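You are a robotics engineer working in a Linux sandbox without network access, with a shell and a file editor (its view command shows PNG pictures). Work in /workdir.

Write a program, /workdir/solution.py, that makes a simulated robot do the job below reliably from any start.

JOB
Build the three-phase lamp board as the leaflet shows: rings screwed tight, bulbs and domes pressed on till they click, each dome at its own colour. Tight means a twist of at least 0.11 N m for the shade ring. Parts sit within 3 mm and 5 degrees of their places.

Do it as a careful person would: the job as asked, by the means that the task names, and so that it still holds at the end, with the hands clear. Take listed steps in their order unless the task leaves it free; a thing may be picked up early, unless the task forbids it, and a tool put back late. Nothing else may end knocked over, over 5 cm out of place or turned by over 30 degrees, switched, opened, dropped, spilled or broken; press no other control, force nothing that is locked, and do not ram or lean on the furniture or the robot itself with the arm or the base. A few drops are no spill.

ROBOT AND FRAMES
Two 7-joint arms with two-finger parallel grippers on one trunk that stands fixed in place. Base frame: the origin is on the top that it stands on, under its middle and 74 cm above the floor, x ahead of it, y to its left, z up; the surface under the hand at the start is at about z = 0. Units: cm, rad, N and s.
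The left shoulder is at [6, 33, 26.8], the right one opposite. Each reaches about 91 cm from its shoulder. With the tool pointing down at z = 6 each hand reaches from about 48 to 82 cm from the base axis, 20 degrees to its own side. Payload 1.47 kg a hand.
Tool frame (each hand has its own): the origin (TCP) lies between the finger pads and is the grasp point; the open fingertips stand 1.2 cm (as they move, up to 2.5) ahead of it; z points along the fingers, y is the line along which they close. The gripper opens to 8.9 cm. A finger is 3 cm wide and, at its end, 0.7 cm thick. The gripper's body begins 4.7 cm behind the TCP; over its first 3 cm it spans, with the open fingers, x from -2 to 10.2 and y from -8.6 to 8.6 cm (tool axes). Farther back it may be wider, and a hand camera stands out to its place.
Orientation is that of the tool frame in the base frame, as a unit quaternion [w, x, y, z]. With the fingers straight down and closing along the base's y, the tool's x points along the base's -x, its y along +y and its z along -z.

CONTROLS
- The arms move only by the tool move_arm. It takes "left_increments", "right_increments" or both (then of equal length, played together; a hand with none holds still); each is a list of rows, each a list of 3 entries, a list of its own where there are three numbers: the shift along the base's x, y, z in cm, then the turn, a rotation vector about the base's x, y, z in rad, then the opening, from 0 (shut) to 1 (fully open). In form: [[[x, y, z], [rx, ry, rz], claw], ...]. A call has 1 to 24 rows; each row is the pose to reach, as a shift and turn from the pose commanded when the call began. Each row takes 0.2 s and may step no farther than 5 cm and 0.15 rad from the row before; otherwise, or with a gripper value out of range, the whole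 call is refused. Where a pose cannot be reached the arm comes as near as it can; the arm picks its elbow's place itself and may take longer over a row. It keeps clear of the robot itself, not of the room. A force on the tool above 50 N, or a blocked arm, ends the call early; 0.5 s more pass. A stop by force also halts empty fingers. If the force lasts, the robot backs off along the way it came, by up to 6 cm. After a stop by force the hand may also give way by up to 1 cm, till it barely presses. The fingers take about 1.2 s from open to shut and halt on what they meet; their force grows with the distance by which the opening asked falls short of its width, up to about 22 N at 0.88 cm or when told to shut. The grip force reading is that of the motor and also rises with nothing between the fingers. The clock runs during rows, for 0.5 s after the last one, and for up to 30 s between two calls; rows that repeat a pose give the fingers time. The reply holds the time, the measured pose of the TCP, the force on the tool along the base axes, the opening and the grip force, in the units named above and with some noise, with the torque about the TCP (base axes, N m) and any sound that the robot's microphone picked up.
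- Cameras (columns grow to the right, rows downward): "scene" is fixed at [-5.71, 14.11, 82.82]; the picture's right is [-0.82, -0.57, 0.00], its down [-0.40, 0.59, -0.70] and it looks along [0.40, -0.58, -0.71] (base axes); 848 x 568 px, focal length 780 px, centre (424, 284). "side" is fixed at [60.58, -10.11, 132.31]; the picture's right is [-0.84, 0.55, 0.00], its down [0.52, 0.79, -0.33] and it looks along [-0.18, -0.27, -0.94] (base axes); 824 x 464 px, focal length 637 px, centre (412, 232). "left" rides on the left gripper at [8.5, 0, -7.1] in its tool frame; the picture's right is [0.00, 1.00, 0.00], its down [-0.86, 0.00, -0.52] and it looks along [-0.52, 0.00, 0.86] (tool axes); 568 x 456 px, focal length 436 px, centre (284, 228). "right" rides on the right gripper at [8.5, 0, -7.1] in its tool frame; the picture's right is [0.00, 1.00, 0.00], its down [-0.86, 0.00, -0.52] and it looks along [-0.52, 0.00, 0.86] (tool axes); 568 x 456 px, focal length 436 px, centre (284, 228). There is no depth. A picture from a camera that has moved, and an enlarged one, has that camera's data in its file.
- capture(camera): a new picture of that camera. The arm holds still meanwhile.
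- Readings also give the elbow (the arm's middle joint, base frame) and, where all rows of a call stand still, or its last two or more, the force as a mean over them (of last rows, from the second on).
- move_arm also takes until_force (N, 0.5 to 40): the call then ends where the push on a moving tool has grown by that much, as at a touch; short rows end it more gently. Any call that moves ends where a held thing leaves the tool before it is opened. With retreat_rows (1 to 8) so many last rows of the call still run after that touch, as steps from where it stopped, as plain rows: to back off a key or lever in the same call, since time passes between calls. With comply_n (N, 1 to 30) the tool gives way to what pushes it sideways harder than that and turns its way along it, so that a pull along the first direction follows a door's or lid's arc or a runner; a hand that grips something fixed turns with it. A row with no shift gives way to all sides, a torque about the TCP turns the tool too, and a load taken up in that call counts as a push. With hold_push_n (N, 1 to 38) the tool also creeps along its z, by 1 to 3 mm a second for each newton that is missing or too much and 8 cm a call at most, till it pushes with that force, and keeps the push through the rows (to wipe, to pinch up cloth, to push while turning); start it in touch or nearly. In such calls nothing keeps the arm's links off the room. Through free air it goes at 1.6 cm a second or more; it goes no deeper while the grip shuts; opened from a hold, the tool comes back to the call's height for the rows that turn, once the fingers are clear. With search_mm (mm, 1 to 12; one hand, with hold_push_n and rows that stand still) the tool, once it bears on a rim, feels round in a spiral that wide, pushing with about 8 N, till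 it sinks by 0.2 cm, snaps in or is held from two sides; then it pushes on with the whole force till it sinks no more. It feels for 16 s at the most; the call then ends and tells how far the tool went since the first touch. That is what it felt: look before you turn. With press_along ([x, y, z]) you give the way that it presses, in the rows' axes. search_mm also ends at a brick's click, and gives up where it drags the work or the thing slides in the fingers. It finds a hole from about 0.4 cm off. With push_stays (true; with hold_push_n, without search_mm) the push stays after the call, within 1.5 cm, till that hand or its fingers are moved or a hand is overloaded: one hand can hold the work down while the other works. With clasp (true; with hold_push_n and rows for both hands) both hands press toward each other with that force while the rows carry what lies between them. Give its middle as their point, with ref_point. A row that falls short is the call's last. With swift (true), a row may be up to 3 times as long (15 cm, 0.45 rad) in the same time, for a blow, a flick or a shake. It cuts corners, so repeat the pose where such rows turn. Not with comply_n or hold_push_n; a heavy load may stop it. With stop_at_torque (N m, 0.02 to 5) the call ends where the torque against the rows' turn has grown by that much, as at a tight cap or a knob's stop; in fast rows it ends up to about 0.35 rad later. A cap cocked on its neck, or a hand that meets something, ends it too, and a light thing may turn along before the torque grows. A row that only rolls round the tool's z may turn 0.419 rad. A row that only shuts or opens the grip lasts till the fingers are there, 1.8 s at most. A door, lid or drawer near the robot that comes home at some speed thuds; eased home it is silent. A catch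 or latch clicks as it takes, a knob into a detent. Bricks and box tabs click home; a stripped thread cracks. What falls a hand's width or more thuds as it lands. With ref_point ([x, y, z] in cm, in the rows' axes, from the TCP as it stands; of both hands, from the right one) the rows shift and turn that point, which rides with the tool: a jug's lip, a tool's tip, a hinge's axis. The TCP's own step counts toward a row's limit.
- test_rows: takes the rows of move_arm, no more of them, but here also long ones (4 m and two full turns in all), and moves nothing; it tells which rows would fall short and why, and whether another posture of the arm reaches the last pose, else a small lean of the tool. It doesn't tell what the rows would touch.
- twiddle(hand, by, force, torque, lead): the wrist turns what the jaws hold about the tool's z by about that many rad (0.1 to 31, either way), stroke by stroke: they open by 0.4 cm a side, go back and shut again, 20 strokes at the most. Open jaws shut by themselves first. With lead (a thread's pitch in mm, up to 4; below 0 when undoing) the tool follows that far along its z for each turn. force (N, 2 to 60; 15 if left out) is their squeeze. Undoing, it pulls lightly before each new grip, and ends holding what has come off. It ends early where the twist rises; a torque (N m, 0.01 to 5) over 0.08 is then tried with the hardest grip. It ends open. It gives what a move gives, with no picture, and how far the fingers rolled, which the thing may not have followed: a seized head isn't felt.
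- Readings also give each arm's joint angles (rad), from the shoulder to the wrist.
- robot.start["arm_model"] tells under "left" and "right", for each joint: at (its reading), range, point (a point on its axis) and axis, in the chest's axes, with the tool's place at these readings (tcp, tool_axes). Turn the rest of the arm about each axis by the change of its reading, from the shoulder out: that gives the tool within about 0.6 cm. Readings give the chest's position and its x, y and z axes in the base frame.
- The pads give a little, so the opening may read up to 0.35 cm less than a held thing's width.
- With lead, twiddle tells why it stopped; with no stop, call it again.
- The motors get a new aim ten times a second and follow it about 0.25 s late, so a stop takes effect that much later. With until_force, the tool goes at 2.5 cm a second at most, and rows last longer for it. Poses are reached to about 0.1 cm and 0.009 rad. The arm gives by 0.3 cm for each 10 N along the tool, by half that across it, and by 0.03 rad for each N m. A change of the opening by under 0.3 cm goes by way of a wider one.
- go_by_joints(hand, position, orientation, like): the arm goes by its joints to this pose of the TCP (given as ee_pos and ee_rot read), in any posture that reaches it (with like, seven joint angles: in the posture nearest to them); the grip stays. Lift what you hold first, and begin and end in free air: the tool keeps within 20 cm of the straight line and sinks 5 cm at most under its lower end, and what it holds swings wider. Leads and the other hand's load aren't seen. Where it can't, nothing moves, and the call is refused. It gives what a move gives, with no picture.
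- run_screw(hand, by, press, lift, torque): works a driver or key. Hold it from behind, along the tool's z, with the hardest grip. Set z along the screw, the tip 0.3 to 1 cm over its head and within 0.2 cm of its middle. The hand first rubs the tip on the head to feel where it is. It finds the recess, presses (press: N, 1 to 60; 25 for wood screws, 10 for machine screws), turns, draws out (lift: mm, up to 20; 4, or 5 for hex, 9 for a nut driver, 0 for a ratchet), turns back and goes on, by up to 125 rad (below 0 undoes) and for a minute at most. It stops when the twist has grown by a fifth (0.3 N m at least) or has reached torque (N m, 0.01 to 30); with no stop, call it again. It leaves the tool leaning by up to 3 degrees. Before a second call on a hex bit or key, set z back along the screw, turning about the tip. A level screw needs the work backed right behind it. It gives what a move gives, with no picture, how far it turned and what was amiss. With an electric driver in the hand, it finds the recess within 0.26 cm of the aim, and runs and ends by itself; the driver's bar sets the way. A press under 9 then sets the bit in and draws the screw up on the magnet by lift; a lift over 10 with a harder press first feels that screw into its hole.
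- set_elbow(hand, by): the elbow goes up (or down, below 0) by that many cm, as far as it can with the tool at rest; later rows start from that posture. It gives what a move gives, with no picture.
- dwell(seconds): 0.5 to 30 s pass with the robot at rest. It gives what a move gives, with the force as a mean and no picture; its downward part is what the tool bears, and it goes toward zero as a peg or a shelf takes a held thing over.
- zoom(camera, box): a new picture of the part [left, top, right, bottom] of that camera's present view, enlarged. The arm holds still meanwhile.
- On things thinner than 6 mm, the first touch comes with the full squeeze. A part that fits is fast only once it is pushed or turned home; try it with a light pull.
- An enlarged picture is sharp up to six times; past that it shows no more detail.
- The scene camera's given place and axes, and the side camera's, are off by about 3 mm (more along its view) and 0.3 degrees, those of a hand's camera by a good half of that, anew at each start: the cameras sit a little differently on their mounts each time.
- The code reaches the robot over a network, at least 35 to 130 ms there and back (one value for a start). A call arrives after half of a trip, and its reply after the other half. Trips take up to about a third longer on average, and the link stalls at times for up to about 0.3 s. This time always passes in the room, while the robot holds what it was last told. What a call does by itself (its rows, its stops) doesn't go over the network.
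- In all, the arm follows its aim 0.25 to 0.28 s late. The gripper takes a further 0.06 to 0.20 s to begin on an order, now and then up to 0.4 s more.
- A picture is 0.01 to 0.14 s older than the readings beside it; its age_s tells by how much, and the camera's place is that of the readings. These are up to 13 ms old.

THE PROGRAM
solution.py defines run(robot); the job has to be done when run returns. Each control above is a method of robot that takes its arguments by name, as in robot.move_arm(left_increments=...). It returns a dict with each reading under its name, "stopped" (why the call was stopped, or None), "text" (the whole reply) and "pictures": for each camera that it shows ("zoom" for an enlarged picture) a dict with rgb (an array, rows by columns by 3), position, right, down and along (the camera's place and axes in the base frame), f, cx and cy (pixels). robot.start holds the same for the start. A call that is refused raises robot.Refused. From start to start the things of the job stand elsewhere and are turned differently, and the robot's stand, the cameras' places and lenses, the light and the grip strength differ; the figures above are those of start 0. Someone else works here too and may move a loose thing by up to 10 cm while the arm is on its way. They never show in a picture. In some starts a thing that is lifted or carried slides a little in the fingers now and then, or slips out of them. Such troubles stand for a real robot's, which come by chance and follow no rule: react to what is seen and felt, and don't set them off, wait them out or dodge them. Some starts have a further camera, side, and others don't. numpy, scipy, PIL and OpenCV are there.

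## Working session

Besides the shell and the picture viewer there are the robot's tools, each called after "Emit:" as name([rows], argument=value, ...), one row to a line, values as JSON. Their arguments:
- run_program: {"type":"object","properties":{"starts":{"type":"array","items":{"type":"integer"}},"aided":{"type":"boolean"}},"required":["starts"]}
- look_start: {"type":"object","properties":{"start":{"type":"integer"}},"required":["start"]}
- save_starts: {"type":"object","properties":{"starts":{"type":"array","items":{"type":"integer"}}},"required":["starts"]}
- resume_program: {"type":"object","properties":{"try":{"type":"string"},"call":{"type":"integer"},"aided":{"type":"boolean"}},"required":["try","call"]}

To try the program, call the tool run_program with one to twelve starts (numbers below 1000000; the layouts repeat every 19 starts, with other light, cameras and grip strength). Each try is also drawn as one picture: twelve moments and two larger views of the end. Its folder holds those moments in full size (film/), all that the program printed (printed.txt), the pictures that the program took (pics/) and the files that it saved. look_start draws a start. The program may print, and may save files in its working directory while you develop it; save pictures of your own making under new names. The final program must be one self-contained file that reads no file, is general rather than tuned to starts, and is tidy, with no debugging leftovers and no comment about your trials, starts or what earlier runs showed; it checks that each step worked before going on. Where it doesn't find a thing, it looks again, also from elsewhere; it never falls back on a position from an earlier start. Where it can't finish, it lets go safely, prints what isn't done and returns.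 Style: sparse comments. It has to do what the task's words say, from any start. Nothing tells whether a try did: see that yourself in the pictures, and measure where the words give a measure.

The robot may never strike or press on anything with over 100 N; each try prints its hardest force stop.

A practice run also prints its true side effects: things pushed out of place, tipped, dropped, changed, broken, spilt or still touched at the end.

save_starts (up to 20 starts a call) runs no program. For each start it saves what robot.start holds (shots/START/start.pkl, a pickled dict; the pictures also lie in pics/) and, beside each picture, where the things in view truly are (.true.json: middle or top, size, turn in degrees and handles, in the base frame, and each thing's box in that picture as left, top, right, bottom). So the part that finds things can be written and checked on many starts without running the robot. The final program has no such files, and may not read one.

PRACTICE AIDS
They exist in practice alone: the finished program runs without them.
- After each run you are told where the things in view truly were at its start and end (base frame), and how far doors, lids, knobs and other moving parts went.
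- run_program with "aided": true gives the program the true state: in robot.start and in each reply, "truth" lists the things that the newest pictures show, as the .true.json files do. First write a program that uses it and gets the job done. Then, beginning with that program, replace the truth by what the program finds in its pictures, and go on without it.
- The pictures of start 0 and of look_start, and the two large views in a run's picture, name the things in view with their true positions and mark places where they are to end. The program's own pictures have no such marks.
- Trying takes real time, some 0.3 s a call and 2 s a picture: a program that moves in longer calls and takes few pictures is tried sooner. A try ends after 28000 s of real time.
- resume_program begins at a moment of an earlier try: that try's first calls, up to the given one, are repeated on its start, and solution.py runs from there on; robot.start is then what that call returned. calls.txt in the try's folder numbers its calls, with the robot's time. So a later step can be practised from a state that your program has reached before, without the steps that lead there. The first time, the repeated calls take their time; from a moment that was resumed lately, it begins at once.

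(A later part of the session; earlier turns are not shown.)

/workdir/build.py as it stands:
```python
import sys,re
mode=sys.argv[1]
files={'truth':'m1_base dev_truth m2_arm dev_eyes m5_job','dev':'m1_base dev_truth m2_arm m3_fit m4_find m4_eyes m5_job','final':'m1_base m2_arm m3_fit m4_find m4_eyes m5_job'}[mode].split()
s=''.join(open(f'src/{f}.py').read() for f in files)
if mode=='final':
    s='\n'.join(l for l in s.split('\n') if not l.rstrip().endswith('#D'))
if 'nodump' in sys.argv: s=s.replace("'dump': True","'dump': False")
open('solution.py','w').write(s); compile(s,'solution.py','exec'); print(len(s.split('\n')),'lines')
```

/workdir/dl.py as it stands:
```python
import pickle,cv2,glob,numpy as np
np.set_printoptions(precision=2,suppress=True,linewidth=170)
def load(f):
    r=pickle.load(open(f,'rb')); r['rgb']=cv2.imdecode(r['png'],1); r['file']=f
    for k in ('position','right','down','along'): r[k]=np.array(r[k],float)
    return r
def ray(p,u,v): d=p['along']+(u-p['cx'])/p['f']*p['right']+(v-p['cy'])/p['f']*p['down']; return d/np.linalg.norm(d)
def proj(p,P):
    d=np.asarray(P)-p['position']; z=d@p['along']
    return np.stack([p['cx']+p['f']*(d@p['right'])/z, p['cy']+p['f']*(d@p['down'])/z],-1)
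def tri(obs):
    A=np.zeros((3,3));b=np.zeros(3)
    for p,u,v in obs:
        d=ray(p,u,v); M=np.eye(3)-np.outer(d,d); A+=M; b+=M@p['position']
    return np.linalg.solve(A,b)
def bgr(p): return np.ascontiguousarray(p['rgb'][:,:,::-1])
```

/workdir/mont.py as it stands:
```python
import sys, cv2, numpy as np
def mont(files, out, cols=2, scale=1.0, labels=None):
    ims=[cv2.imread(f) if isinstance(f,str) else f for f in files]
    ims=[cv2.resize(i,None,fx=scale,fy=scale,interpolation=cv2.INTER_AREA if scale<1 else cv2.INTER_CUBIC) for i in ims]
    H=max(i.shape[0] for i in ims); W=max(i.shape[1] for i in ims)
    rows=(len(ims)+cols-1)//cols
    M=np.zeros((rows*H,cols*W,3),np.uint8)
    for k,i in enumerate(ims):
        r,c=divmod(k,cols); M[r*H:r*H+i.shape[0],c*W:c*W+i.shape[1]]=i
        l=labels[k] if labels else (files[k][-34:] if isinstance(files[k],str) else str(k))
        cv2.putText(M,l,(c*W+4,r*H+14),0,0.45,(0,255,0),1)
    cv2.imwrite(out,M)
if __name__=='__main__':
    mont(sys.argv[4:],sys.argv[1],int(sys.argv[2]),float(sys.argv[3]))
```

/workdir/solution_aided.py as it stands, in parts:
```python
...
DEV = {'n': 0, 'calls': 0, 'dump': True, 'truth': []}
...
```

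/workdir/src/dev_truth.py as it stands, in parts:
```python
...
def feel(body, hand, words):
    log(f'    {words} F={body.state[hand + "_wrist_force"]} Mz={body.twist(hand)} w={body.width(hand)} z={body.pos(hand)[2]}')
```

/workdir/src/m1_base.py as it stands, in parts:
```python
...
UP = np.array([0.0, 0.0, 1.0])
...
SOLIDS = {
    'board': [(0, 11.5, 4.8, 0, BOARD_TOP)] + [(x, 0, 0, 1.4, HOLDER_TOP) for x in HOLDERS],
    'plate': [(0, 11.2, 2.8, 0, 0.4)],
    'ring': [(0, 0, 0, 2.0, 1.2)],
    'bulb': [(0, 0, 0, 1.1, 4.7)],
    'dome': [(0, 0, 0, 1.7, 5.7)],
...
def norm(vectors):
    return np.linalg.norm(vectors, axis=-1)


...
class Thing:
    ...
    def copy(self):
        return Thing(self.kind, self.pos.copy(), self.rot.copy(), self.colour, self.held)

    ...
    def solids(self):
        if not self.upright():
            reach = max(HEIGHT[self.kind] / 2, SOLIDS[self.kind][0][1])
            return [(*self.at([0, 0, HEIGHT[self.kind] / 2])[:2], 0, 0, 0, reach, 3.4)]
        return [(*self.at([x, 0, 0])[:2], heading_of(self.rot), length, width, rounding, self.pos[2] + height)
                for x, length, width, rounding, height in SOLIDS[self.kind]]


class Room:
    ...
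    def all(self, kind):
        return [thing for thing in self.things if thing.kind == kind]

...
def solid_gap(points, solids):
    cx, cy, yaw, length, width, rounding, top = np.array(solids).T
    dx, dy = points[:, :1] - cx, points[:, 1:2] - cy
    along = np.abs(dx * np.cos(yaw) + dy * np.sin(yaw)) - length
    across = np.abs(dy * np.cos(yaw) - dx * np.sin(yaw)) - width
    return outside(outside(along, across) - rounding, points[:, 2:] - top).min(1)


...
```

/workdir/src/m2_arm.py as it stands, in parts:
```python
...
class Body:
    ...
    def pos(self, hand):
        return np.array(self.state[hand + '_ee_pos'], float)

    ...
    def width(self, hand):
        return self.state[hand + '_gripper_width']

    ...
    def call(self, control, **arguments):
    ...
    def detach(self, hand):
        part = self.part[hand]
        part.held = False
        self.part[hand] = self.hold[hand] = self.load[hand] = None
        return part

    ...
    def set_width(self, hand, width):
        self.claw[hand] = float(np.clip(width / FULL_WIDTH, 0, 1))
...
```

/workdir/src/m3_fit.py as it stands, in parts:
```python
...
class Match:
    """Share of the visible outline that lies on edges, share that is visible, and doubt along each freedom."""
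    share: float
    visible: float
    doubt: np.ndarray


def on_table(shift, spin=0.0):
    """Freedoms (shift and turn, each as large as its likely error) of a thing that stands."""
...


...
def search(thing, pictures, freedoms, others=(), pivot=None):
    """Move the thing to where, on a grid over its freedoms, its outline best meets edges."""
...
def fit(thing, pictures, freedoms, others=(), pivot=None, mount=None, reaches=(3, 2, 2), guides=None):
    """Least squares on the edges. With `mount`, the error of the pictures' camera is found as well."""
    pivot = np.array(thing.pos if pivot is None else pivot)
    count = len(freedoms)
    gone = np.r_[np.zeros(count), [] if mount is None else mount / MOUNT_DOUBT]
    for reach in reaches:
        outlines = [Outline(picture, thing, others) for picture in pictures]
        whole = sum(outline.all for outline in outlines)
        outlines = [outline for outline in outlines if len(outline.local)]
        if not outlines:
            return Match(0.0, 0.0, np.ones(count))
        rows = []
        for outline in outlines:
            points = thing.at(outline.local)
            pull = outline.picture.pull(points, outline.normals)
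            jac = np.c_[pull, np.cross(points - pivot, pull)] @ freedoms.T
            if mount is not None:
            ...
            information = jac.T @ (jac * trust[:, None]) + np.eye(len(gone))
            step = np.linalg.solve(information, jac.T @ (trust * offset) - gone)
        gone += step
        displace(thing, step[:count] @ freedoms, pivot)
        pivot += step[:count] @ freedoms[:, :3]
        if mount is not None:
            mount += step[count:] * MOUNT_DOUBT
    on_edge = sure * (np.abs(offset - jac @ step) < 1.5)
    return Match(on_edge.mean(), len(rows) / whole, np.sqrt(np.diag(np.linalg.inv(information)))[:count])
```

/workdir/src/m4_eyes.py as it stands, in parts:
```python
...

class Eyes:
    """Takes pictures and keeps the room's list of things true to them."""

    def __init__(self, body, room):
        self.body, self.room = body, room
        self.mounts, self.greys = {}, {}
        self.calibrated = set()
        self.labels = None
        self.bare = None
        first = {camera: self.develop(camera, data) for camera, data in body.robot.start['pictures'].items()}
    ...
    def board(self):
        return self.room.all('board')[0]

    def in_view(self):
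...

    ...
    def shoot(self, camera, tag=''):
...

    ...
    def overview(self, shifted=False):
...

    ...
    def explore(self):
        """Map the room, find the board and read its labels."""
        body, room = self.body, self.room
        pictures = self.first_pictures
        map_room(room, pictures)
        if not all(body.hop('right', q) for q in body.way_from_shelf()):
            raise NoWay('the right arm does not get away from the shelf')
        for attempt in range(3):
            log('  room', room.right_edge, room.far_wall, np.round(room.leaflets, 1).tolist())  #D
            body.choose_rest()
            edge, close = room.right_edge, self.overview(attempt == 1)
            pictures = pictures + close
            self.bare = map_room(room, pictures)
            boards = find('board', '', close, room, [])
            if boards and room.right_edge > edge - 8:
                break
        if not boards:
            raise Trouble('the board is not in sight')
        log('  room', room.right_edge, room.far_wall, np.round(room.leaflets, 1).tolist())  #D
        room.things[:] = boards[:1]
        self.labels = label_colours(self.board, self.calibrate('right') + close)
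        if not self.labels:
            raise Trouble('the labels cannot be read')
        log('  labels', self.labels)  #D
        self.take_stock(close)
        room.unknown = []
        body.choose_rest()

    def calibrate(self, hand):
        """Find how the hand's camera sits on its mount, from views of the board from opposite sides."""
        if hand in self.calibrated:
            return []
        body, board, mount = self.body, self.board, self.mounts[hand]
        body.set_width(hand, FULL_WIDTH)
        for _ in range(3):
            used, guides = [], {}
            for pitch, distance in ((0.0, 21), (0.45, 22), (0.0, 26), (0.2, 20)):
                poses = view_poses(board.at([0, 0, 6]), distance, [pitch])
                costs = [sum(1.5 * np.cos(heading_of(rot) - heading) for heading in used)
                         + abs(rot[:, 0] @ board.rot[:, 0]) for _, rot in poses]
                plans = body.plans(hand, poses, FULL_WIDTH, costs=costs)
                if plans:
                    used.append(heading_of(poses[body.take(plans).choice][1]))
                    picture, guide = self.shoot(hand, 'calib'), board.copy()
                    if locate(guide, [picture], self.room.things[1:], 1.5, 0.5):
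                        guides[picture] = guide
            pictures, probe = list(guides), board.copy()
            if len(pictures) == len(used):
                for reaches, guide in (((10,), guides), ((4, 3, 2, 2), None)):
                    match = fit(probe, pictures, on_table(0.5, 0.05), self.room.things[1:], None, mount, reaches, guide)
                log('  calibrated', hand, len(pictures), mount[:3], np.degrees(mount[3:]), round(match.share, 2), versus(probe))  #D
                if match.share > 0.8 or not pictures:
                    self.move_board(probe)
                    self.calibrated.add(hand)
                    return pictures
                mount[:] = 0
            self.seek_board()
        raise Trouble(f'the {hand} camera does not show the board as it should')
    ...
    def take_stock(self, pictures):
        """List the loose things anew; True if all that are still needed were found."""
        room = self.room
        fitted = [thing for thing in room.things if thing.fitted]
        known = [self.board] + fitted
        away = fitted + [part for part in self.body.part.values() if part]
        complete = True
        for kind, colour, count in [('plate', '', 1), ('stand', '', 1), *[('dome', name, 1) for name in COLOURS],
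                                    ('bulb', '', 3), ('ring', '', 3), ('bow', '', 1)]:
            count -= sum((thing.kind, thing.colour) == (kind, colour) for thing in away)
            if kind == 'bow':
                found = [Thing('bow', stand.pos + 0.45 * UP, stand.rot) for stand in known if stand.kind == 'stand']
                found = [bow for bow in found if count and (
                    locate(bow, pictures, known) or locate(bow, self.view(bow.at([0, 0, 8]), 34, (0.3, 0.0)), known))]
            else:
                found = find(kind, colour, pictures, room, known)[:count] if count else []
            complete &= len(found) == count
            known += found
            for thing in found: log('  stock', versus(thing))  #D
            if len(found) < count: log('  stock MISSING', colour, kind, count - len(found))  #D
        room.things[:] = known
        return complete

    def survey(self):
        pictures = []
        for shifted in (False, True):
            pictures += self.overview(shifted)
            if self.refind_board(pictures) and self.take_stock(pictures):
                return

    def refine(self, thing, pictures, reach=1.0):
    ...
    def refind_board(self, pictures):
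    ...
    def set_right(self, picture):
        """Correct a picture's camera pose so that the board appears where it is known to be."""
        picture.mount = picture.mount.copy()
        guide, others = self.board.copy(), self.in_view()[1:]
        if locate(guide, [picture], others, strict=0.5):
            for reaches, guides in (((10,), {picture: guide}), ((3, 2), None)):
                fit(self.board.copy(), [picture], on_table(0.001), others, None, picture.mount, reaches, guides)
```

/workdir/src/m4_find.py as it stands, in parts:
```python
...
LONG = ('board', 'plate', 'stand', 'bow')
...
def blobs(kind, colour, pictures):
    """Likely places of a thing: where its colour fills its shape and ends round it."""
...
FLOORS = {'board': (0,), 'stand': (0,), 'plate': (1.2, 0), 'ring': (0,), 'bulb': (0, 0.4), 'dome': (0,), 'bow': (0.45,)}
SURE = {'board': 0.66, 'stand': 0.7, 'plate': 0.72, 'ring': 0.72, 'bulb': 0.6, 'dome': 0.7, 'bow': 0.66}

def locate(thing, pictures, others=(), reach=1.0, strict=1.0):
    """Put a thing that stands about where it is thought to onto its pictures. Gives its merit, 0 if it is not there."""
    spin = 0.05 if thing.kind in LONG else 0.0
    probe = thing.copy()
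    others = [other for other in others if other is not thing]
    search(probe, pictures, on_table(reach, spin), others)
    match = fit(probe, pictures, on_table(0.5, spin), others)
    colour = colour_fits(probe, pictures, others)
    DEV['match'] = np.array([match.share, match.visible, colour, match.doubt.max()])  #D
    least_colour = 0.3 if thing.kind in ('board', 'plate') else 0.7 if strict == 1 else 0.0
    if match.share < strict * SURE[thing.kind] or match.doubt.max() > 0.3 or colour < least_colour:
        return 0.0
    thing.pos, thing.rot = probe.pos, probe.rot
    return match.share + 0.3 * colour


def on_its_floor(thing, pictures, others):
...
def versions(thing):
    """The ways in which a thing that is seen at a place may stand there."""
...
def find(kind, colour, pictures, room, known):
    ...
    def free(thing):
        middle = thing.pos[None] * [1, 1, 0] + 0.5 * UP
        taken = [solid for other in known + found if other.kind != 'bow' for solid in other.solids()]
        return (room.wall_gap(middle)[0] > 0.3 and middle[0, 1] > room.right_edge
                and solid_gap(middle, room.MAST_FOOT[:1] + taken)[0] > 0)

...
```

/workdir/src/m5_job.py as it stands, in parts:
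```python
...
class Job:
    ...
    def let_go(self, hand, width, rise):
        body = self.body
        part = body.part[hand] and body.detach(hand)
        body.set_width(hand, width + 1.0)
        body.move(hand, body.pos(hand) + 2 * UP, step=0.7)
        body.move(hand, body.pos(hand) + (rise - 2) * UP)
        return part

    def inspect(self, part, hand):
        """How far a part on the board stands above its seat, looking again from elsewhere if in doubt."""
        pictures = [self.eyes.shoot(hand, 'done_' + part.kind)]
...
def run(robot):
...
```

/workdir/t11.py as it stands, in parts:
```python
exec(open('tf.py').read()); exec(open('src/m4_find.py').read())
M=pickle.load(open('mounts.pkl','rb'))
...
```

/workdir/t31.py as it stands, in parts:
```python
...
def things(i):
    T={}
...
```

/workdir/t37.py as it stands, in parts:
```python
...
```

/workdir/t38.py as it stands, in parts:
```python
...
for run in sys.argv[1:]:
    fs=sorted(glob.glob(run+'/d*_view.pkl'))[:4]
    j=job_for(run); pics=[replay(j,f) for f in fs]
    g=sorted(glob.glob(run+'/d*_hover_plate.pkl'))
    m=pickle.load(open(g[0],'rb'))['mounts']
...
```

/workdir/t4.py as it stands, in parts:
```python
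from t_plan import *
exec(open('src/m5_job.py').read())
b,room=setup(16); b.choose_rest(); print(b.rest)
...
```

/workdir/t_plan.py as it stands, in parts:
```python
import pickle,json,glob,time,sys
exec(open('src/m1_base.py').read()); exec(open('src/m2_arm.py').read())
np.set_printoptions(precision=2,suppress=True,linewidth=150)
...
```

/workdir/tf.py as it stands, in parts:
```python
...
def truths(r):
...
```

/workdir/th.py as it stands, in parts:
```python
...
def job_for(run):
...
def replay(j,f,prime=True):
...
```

```bash
cd /workdir && cp -r src src_bak_034 && python3 - <<'EOF'
def sub(f,a,b):
    s=open(f).read(); assert s.count(a)==1,(f,a,s.count(a)); open(f,'w').write(s.replace(a,b))
E='src/m4_eyes.py'; F='src/m4_find.py'; T='src/m3_fit.py'; J='src/m5_job.py'
sub(E,'''class Eyes:
''','''def apparent(thing, picture, others):
    """Where a picture with an inexact camera shows a thing; None if it does not."""
    guide, freedoms = thing.copy(), np.diag([0.5, 0.5, 1.2, 0, 0, 0.05])[[0, 1, 2, 5]]
    search(guide, [picture], on_table(1.5, 0.05), others)
    search(guide, [picture], freedoms[:3], others)
    match = fit(guide, [picture], freedoms, others, reaches=(10, 8, 6, 4, 3, 2))
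    DEV['match'] = np.array([match.share, match.visible])  #D
    return guide if match.share > 0.6 and match.visible > 0.1 else None


class Eyes:
''')
sub(E,'''                    picture, guide = self.shoot(hand, 'calib'), board.copy()
                    if locate(guide, [picture], self.room.things[1:], 1.5, 0.5):
                        guides[picture] = guide
''','''                    picture = self.shoot(hand, 'calib')
                    if guide := apparent(board, picture, others):
                        guides[picture] = guide
''')
sub(E,'''            used, guides = [], {}
''','''            used, guides, others = [], {}, self.room.things[1:]
''')
sub(E,'''((4, 3, 2, 2), None)):
                    match = fit(probe, pictures, on_table(0.5, 0.05), self.room.things[1:], None''','''((6, 4, 3, 2, 2), None)):
                    match = fit(probe, pictures, on_table(0.5, 0.05), others, None''')
sub(E,'''        guide, others = self.board.copy(), self.in_view()[1:]
        if locate(guide, [picture], others, strict=0.5):
''','''        others = self.in_view()[1:]
        if guide := apparent(self.board, picture, others):
''')
sub(T,'''        whole = sum(outline.all for outline in outlines)
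''','')
sub(T,'''    return Match(on_edge.mean(), len(rows) / whole, np.sqrt(np.diag(np.linalg.inv(information)))[:count])
''','''    visible = max(len(outline.local) / outline.all for outline in outlines)
    return Match(on_edge.mean(), visible, np.sqrt(np.diag(np.linalg.inv(information)))[:count])
''')
sub(T,'''share that is visible, and doubt along each freedom."""''','''share visible at best, and doubt along each freedom."""''')
sub(F,'''        return 0.0
    thing.pos, thing.rot = probe.pos, probe.rot
''','''        return 0.0
    if match.visible < 0.45 and thing.kind not in LONG:
        return 0.0
    thing.pos, thing.rot = probe.pos, probe.rot
''')
sub(F,'''room.MAST_FOOT[:1] + taken)[0] > 0)''','''room.MAST_FOOT[:1] + taken)[0] > SOLIDS[kind][0][3] / 2)''')
sub(J,'''        part = body.part[hand] and body.detach(hand)
        body.set_width(hand, width + 1.0)
''','''        part = body.part[hand] and body.detach(hand)
        if part and part.kind == 'bow':
            # The bow has play in its holes: it comes to rest upright between barely opened fingers.
            body.set_width(hand, body.width(hand) + 0.36)
            body.call('dwell', seconds=1.5)
            feel(body, hand, 'eased')  #D
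        body.set_width(hand, width + 1.0)
''')
EOF
python3 build.py dev; python3 t37.py runs/034_start10[0-3] 2>&1 | cut -c1-170
```

```text
2000 lines
034_start100 plate [-0.02  0.05  0.  ] [0.96 1.   1.   0.03] stand [-0.12 -0.01  0.  ] [1.   0.75 1.   0.08]
034_start101 plate [ 0.02 -0.06  0.  ] [0.97 1.   1.   0.03] stand [ 0.01 -0.03  0.  ] [0.83 0.81 1.   0.07]
034_start102 plate [-0.12  0.05  0.  ] [0.94 1.   1.   0.04] stand [-0.03  0.05  0.  ] [0.7  0.88 1.   0.07]
034_start103 plate [ 0.   -0.05  0.  ] [0.97 1.   1.   0.04] stand [ 0.08 -0.04  0.  ] [0.89 0.72 1.   0.08]
```

```bash
cd /workdir && cat > t41.py <<'EOF'
from th import *
import tf
from multiprocessing import Pool
tf.log=lambda *w: None
def one(run):
    fs=sorted(glob.glob(run+'/d*_view.pkl'))[:4]
    g=sorted(glob.glob(run+'/d*_hover_plate.pkl'))
    if len(fs)<4 or not g: return ''
    j=job_for(run); pics=[replay(j,f) for f in fs]
    m=pickle.load(open(g[0],'rb'))['mounts']
    for p in pics: p.mount=m[p.r['camera']]
    T=list({(t.kind,tuple(t.pos.round())):t for p in pics for t in truths(p.r)}.values())
    known=[t for t in T if t.kind=='board'][:1]+[t for t in T if t.kind=='plate'][:1]
    S=[t for t in T if t.kind=='stand'][0]; good=[];bad=[]
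    for guess in blobs('stand','',pics):
        if solid_gap(guess.pos[None]+.5*UP,[s for k in known for s in k.solids()])[0]<0: continue
        t=versions(guess)[0]; locate(t,pics,known,strict=0.1); mt=DEV['match']
        (good if norm(t.pos-S.pos)<0.7 else bad).append((round(mt[0],2),round(mt[1],2),round(mt[2],2),round(mt[3],2),round(norm(t.pos-S.pos),1)))
    f=lambda l:[tuple(map(float,x)) for x in sorted(l)[::-1]]
    return f'{run[5:]} {f(good)[:1]} | {f(bad)[:2]}'
with Pool(6) as p: print('\n'.join(x for x in p.map(one,sys.argv[1:]) if x))
EOF
nproc; OMP_NUM_THREADS=1 python3 t41.py runs/03[24]_*
```

```text
2
032_start11 [(0.93, 0.81, 1.0, 0.05, 0.1)] | [(0.56, 0.86, 0.4, 0.08, 14.9), (0.51, 0.73, 0.75, 0.13, 23.6)]
032_start16 [(0.83, 0.91, 0.8, 0.05, 0.1)] | [(0.51, 0.8, 0.4, 0.1, 15.0), (0.49, 0.79, 0.33, 0.18, 37.4)]
032_start17 [(0.87, 1.0, 1.0, 0.05, 0.1)] | [(0.59, 1.0, 0.12, 0.07, 40.7), (0.53, 0.84, 0.38, 0.12, 14.3)]
032_start19 [(0.8, 0.84, 0.89, 0.05, 0.2)] | [(0.6, 1.0, 0.33, 0.09, 17.2), (0.56, 1.0, 0.33, 0.11, 15.9)]
032_start22 [(0.98, 0.8, 1.0, 0.08, 0.3)] | [(0.58, 1.0, 0.12, 0.08, 37.0), (0.45, 0.91, 0.54, 0.12, 11.0)]
032_start26 [(0.96, 0.88, 1.0, 0.06, 0.0)] | [(0.51, 0.97, 0.4, 0.08, 23.3), (0.51, 0.86, 0.6, 0.17, 10.1)]
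032_start31 [(0.96, 0.84, 1.0, 0.07, 0.1)] | [(0.61, 0.9, 0.12, 0.15, 31.3), (0.51, 0.77, 0.29, 0.1, 12.1)]
032_start34 [(0.93, 0.84, 1.0, 0.06, 0.0)] | [(0.68, 1.0, 0.31, 0.11, 29.8), (0.57, 1.0, 0.43, 0.4, 26.3)]
032_start48 [(0.84, 0.79, 1.0, 0.09, 0.2)] | [(0.48, 0.98, 0.4, 0.13, 14.1), (0.44, 0.81, 0.38, 0.1, 29.6)]
032_start52 [(0.89, 0.76, 1.0, 0.05, 0.2)] | [(0.58, 0.96, 0.5, 0.08, 14.7), (0.55, 0.77, 0.47, 0.09, 26.5)]
032_start75 [(0.92, 0.83, 1.0, 0.06, 0.1)] | [(0.79, 0.97, 0.28, 0.09, 27.3), (0.72, 0.84, 0.3, 0.21, 29.8)]
034_start100 [(1.0, 0.75, 1.0, 0.08, 0.1)] | [(0.68, 0.94, 0.55, 0.09, 9.6), (0.61, 0.89, 0.7, 0.11, 10.9)]
034_start101 [(0.85, 0.82, 1.0, 0.08, 0.0)] | [(0.62, 0.82, 0.52, 0.09, 21.1), (0.61, 0.82, 0.52, 0.09, 27.4)]
034_start102 [(0.7, 0.88, 1.0, 0.07, 0.1)] | [(0.6, 1.0, 0.19, 0.08, 35.2), (0.5, 0.97, 0.57, 0.11, 8.3)]
034_start103 [(0.87, 0.72, 1.0, 0.08, 0.1)] | [(0.58, 0.86, 0.6, 0.14, 15.0), (0.53, 0.9, 0.55, 0.12, 12.8)]
034_start104 [(0.91, 0.91, 1.0, 0.08, 0.2)] | [(0.59, 0.94, 0.5, 0.09, 8.3), (0.59, 0.92, 0.64, 0.1, 8.7)]
034_start105 [(0.87, 0.82, 1.0, 0.06, 0.1)] | [(0.47, 0.97, 0.4, 0.16, 14.3), (0.45, 0.86, 0.6, 0.15, 20.5)]
034_start106 [(0.91, 1.0, 1.0, 0.05, 0.1)] | [(0.57, 0.86, 0.38, 0.08, 14.9), (0.53, 0.83, 0.42, 0.12, 26.9)]
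034_start107 [(0.76, 0.83, 1.0, 0.07, 0.3)] | [(0.58, 0.83, 0.3, 0.15, 14.1), (0.51, 0.86, 0.4, 0.15, 12.3)]
034_start108 [(0.74, 1.0, 0.81, 0.06, 0.1)] | [(0.59, 0.84, 0.55, 0.14, 12.8), (0.57, 0.94, 0.7, 0.09, 15.8)]
034_start109 [(1.0, 0.78, 1.0, 0.07, 0.0)] | [(0.59, 0.92, 0.64, 0.07, 14.9), (0.5, 0.74, 0.37, 0.09, 26.6)]
034_start34 [(0.96, 0.81, 1.0, 0.06, 0.1)] | [(0.65, 1.0, 0.31, 0.09, 30.0), (0.58, 1.0, 0.43, 0.34, 26.1)]
034_start55 [(0.95, 1.0, 1.0, 0.05, 0.0)] | [(0.58, 1.0, 0.19, 0.1, 40.6), (0.54, 0.81, 0.42, 0.1, 15.5)]
```

```bash
cd /workdir && cat > ed.py <<'EOF'
def sub(f,a,b):
    s=open(f).read(); assert s.count(a)==1,(f,a,s.count(a)); open(f,'w').write(s.replace(a,b))
B='src/m1_base.py'; A='src/m2_arm.py'; E='src/m4_eyes.py'; F='src/m4_find.py'; T='src/m3_fit.py'; J='src/m5_job.py'
EOF
python3 - <<'EOF'
from ed import *
sub(F,"'stand': 0.7, 'plate': 0.72","'stand': 0.63, 'plate': 0.72")
sub(E,'''    def survey(self):
        pictures = []
        for shifted in (False, True):
            pictures += self.overview(shifted)
            if self.refind_board(pictures) and self.take_stock(pictures):
                return
''','''    def survey(self, pictures=None):
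        """Take stock, from more places if something is missing."""
        if not pictures:
            pictures = self.overview()
            self.refind_board(pictures)
        if not self.take_stock(pictures):
            self.take_stock(pictures + self.overview(shifted=True))
''')
sub(E,'''        self.take_stock(close)
''','''        self.survey(close)
''')
sub(E,'''            known += found
''','''            known += found or [thing for thing in room.all(kind) if kind in ('stand', 'bow') and not thing.fitted]
''')
EOF
python3 build.py dev
```

```text
2001 lines
```

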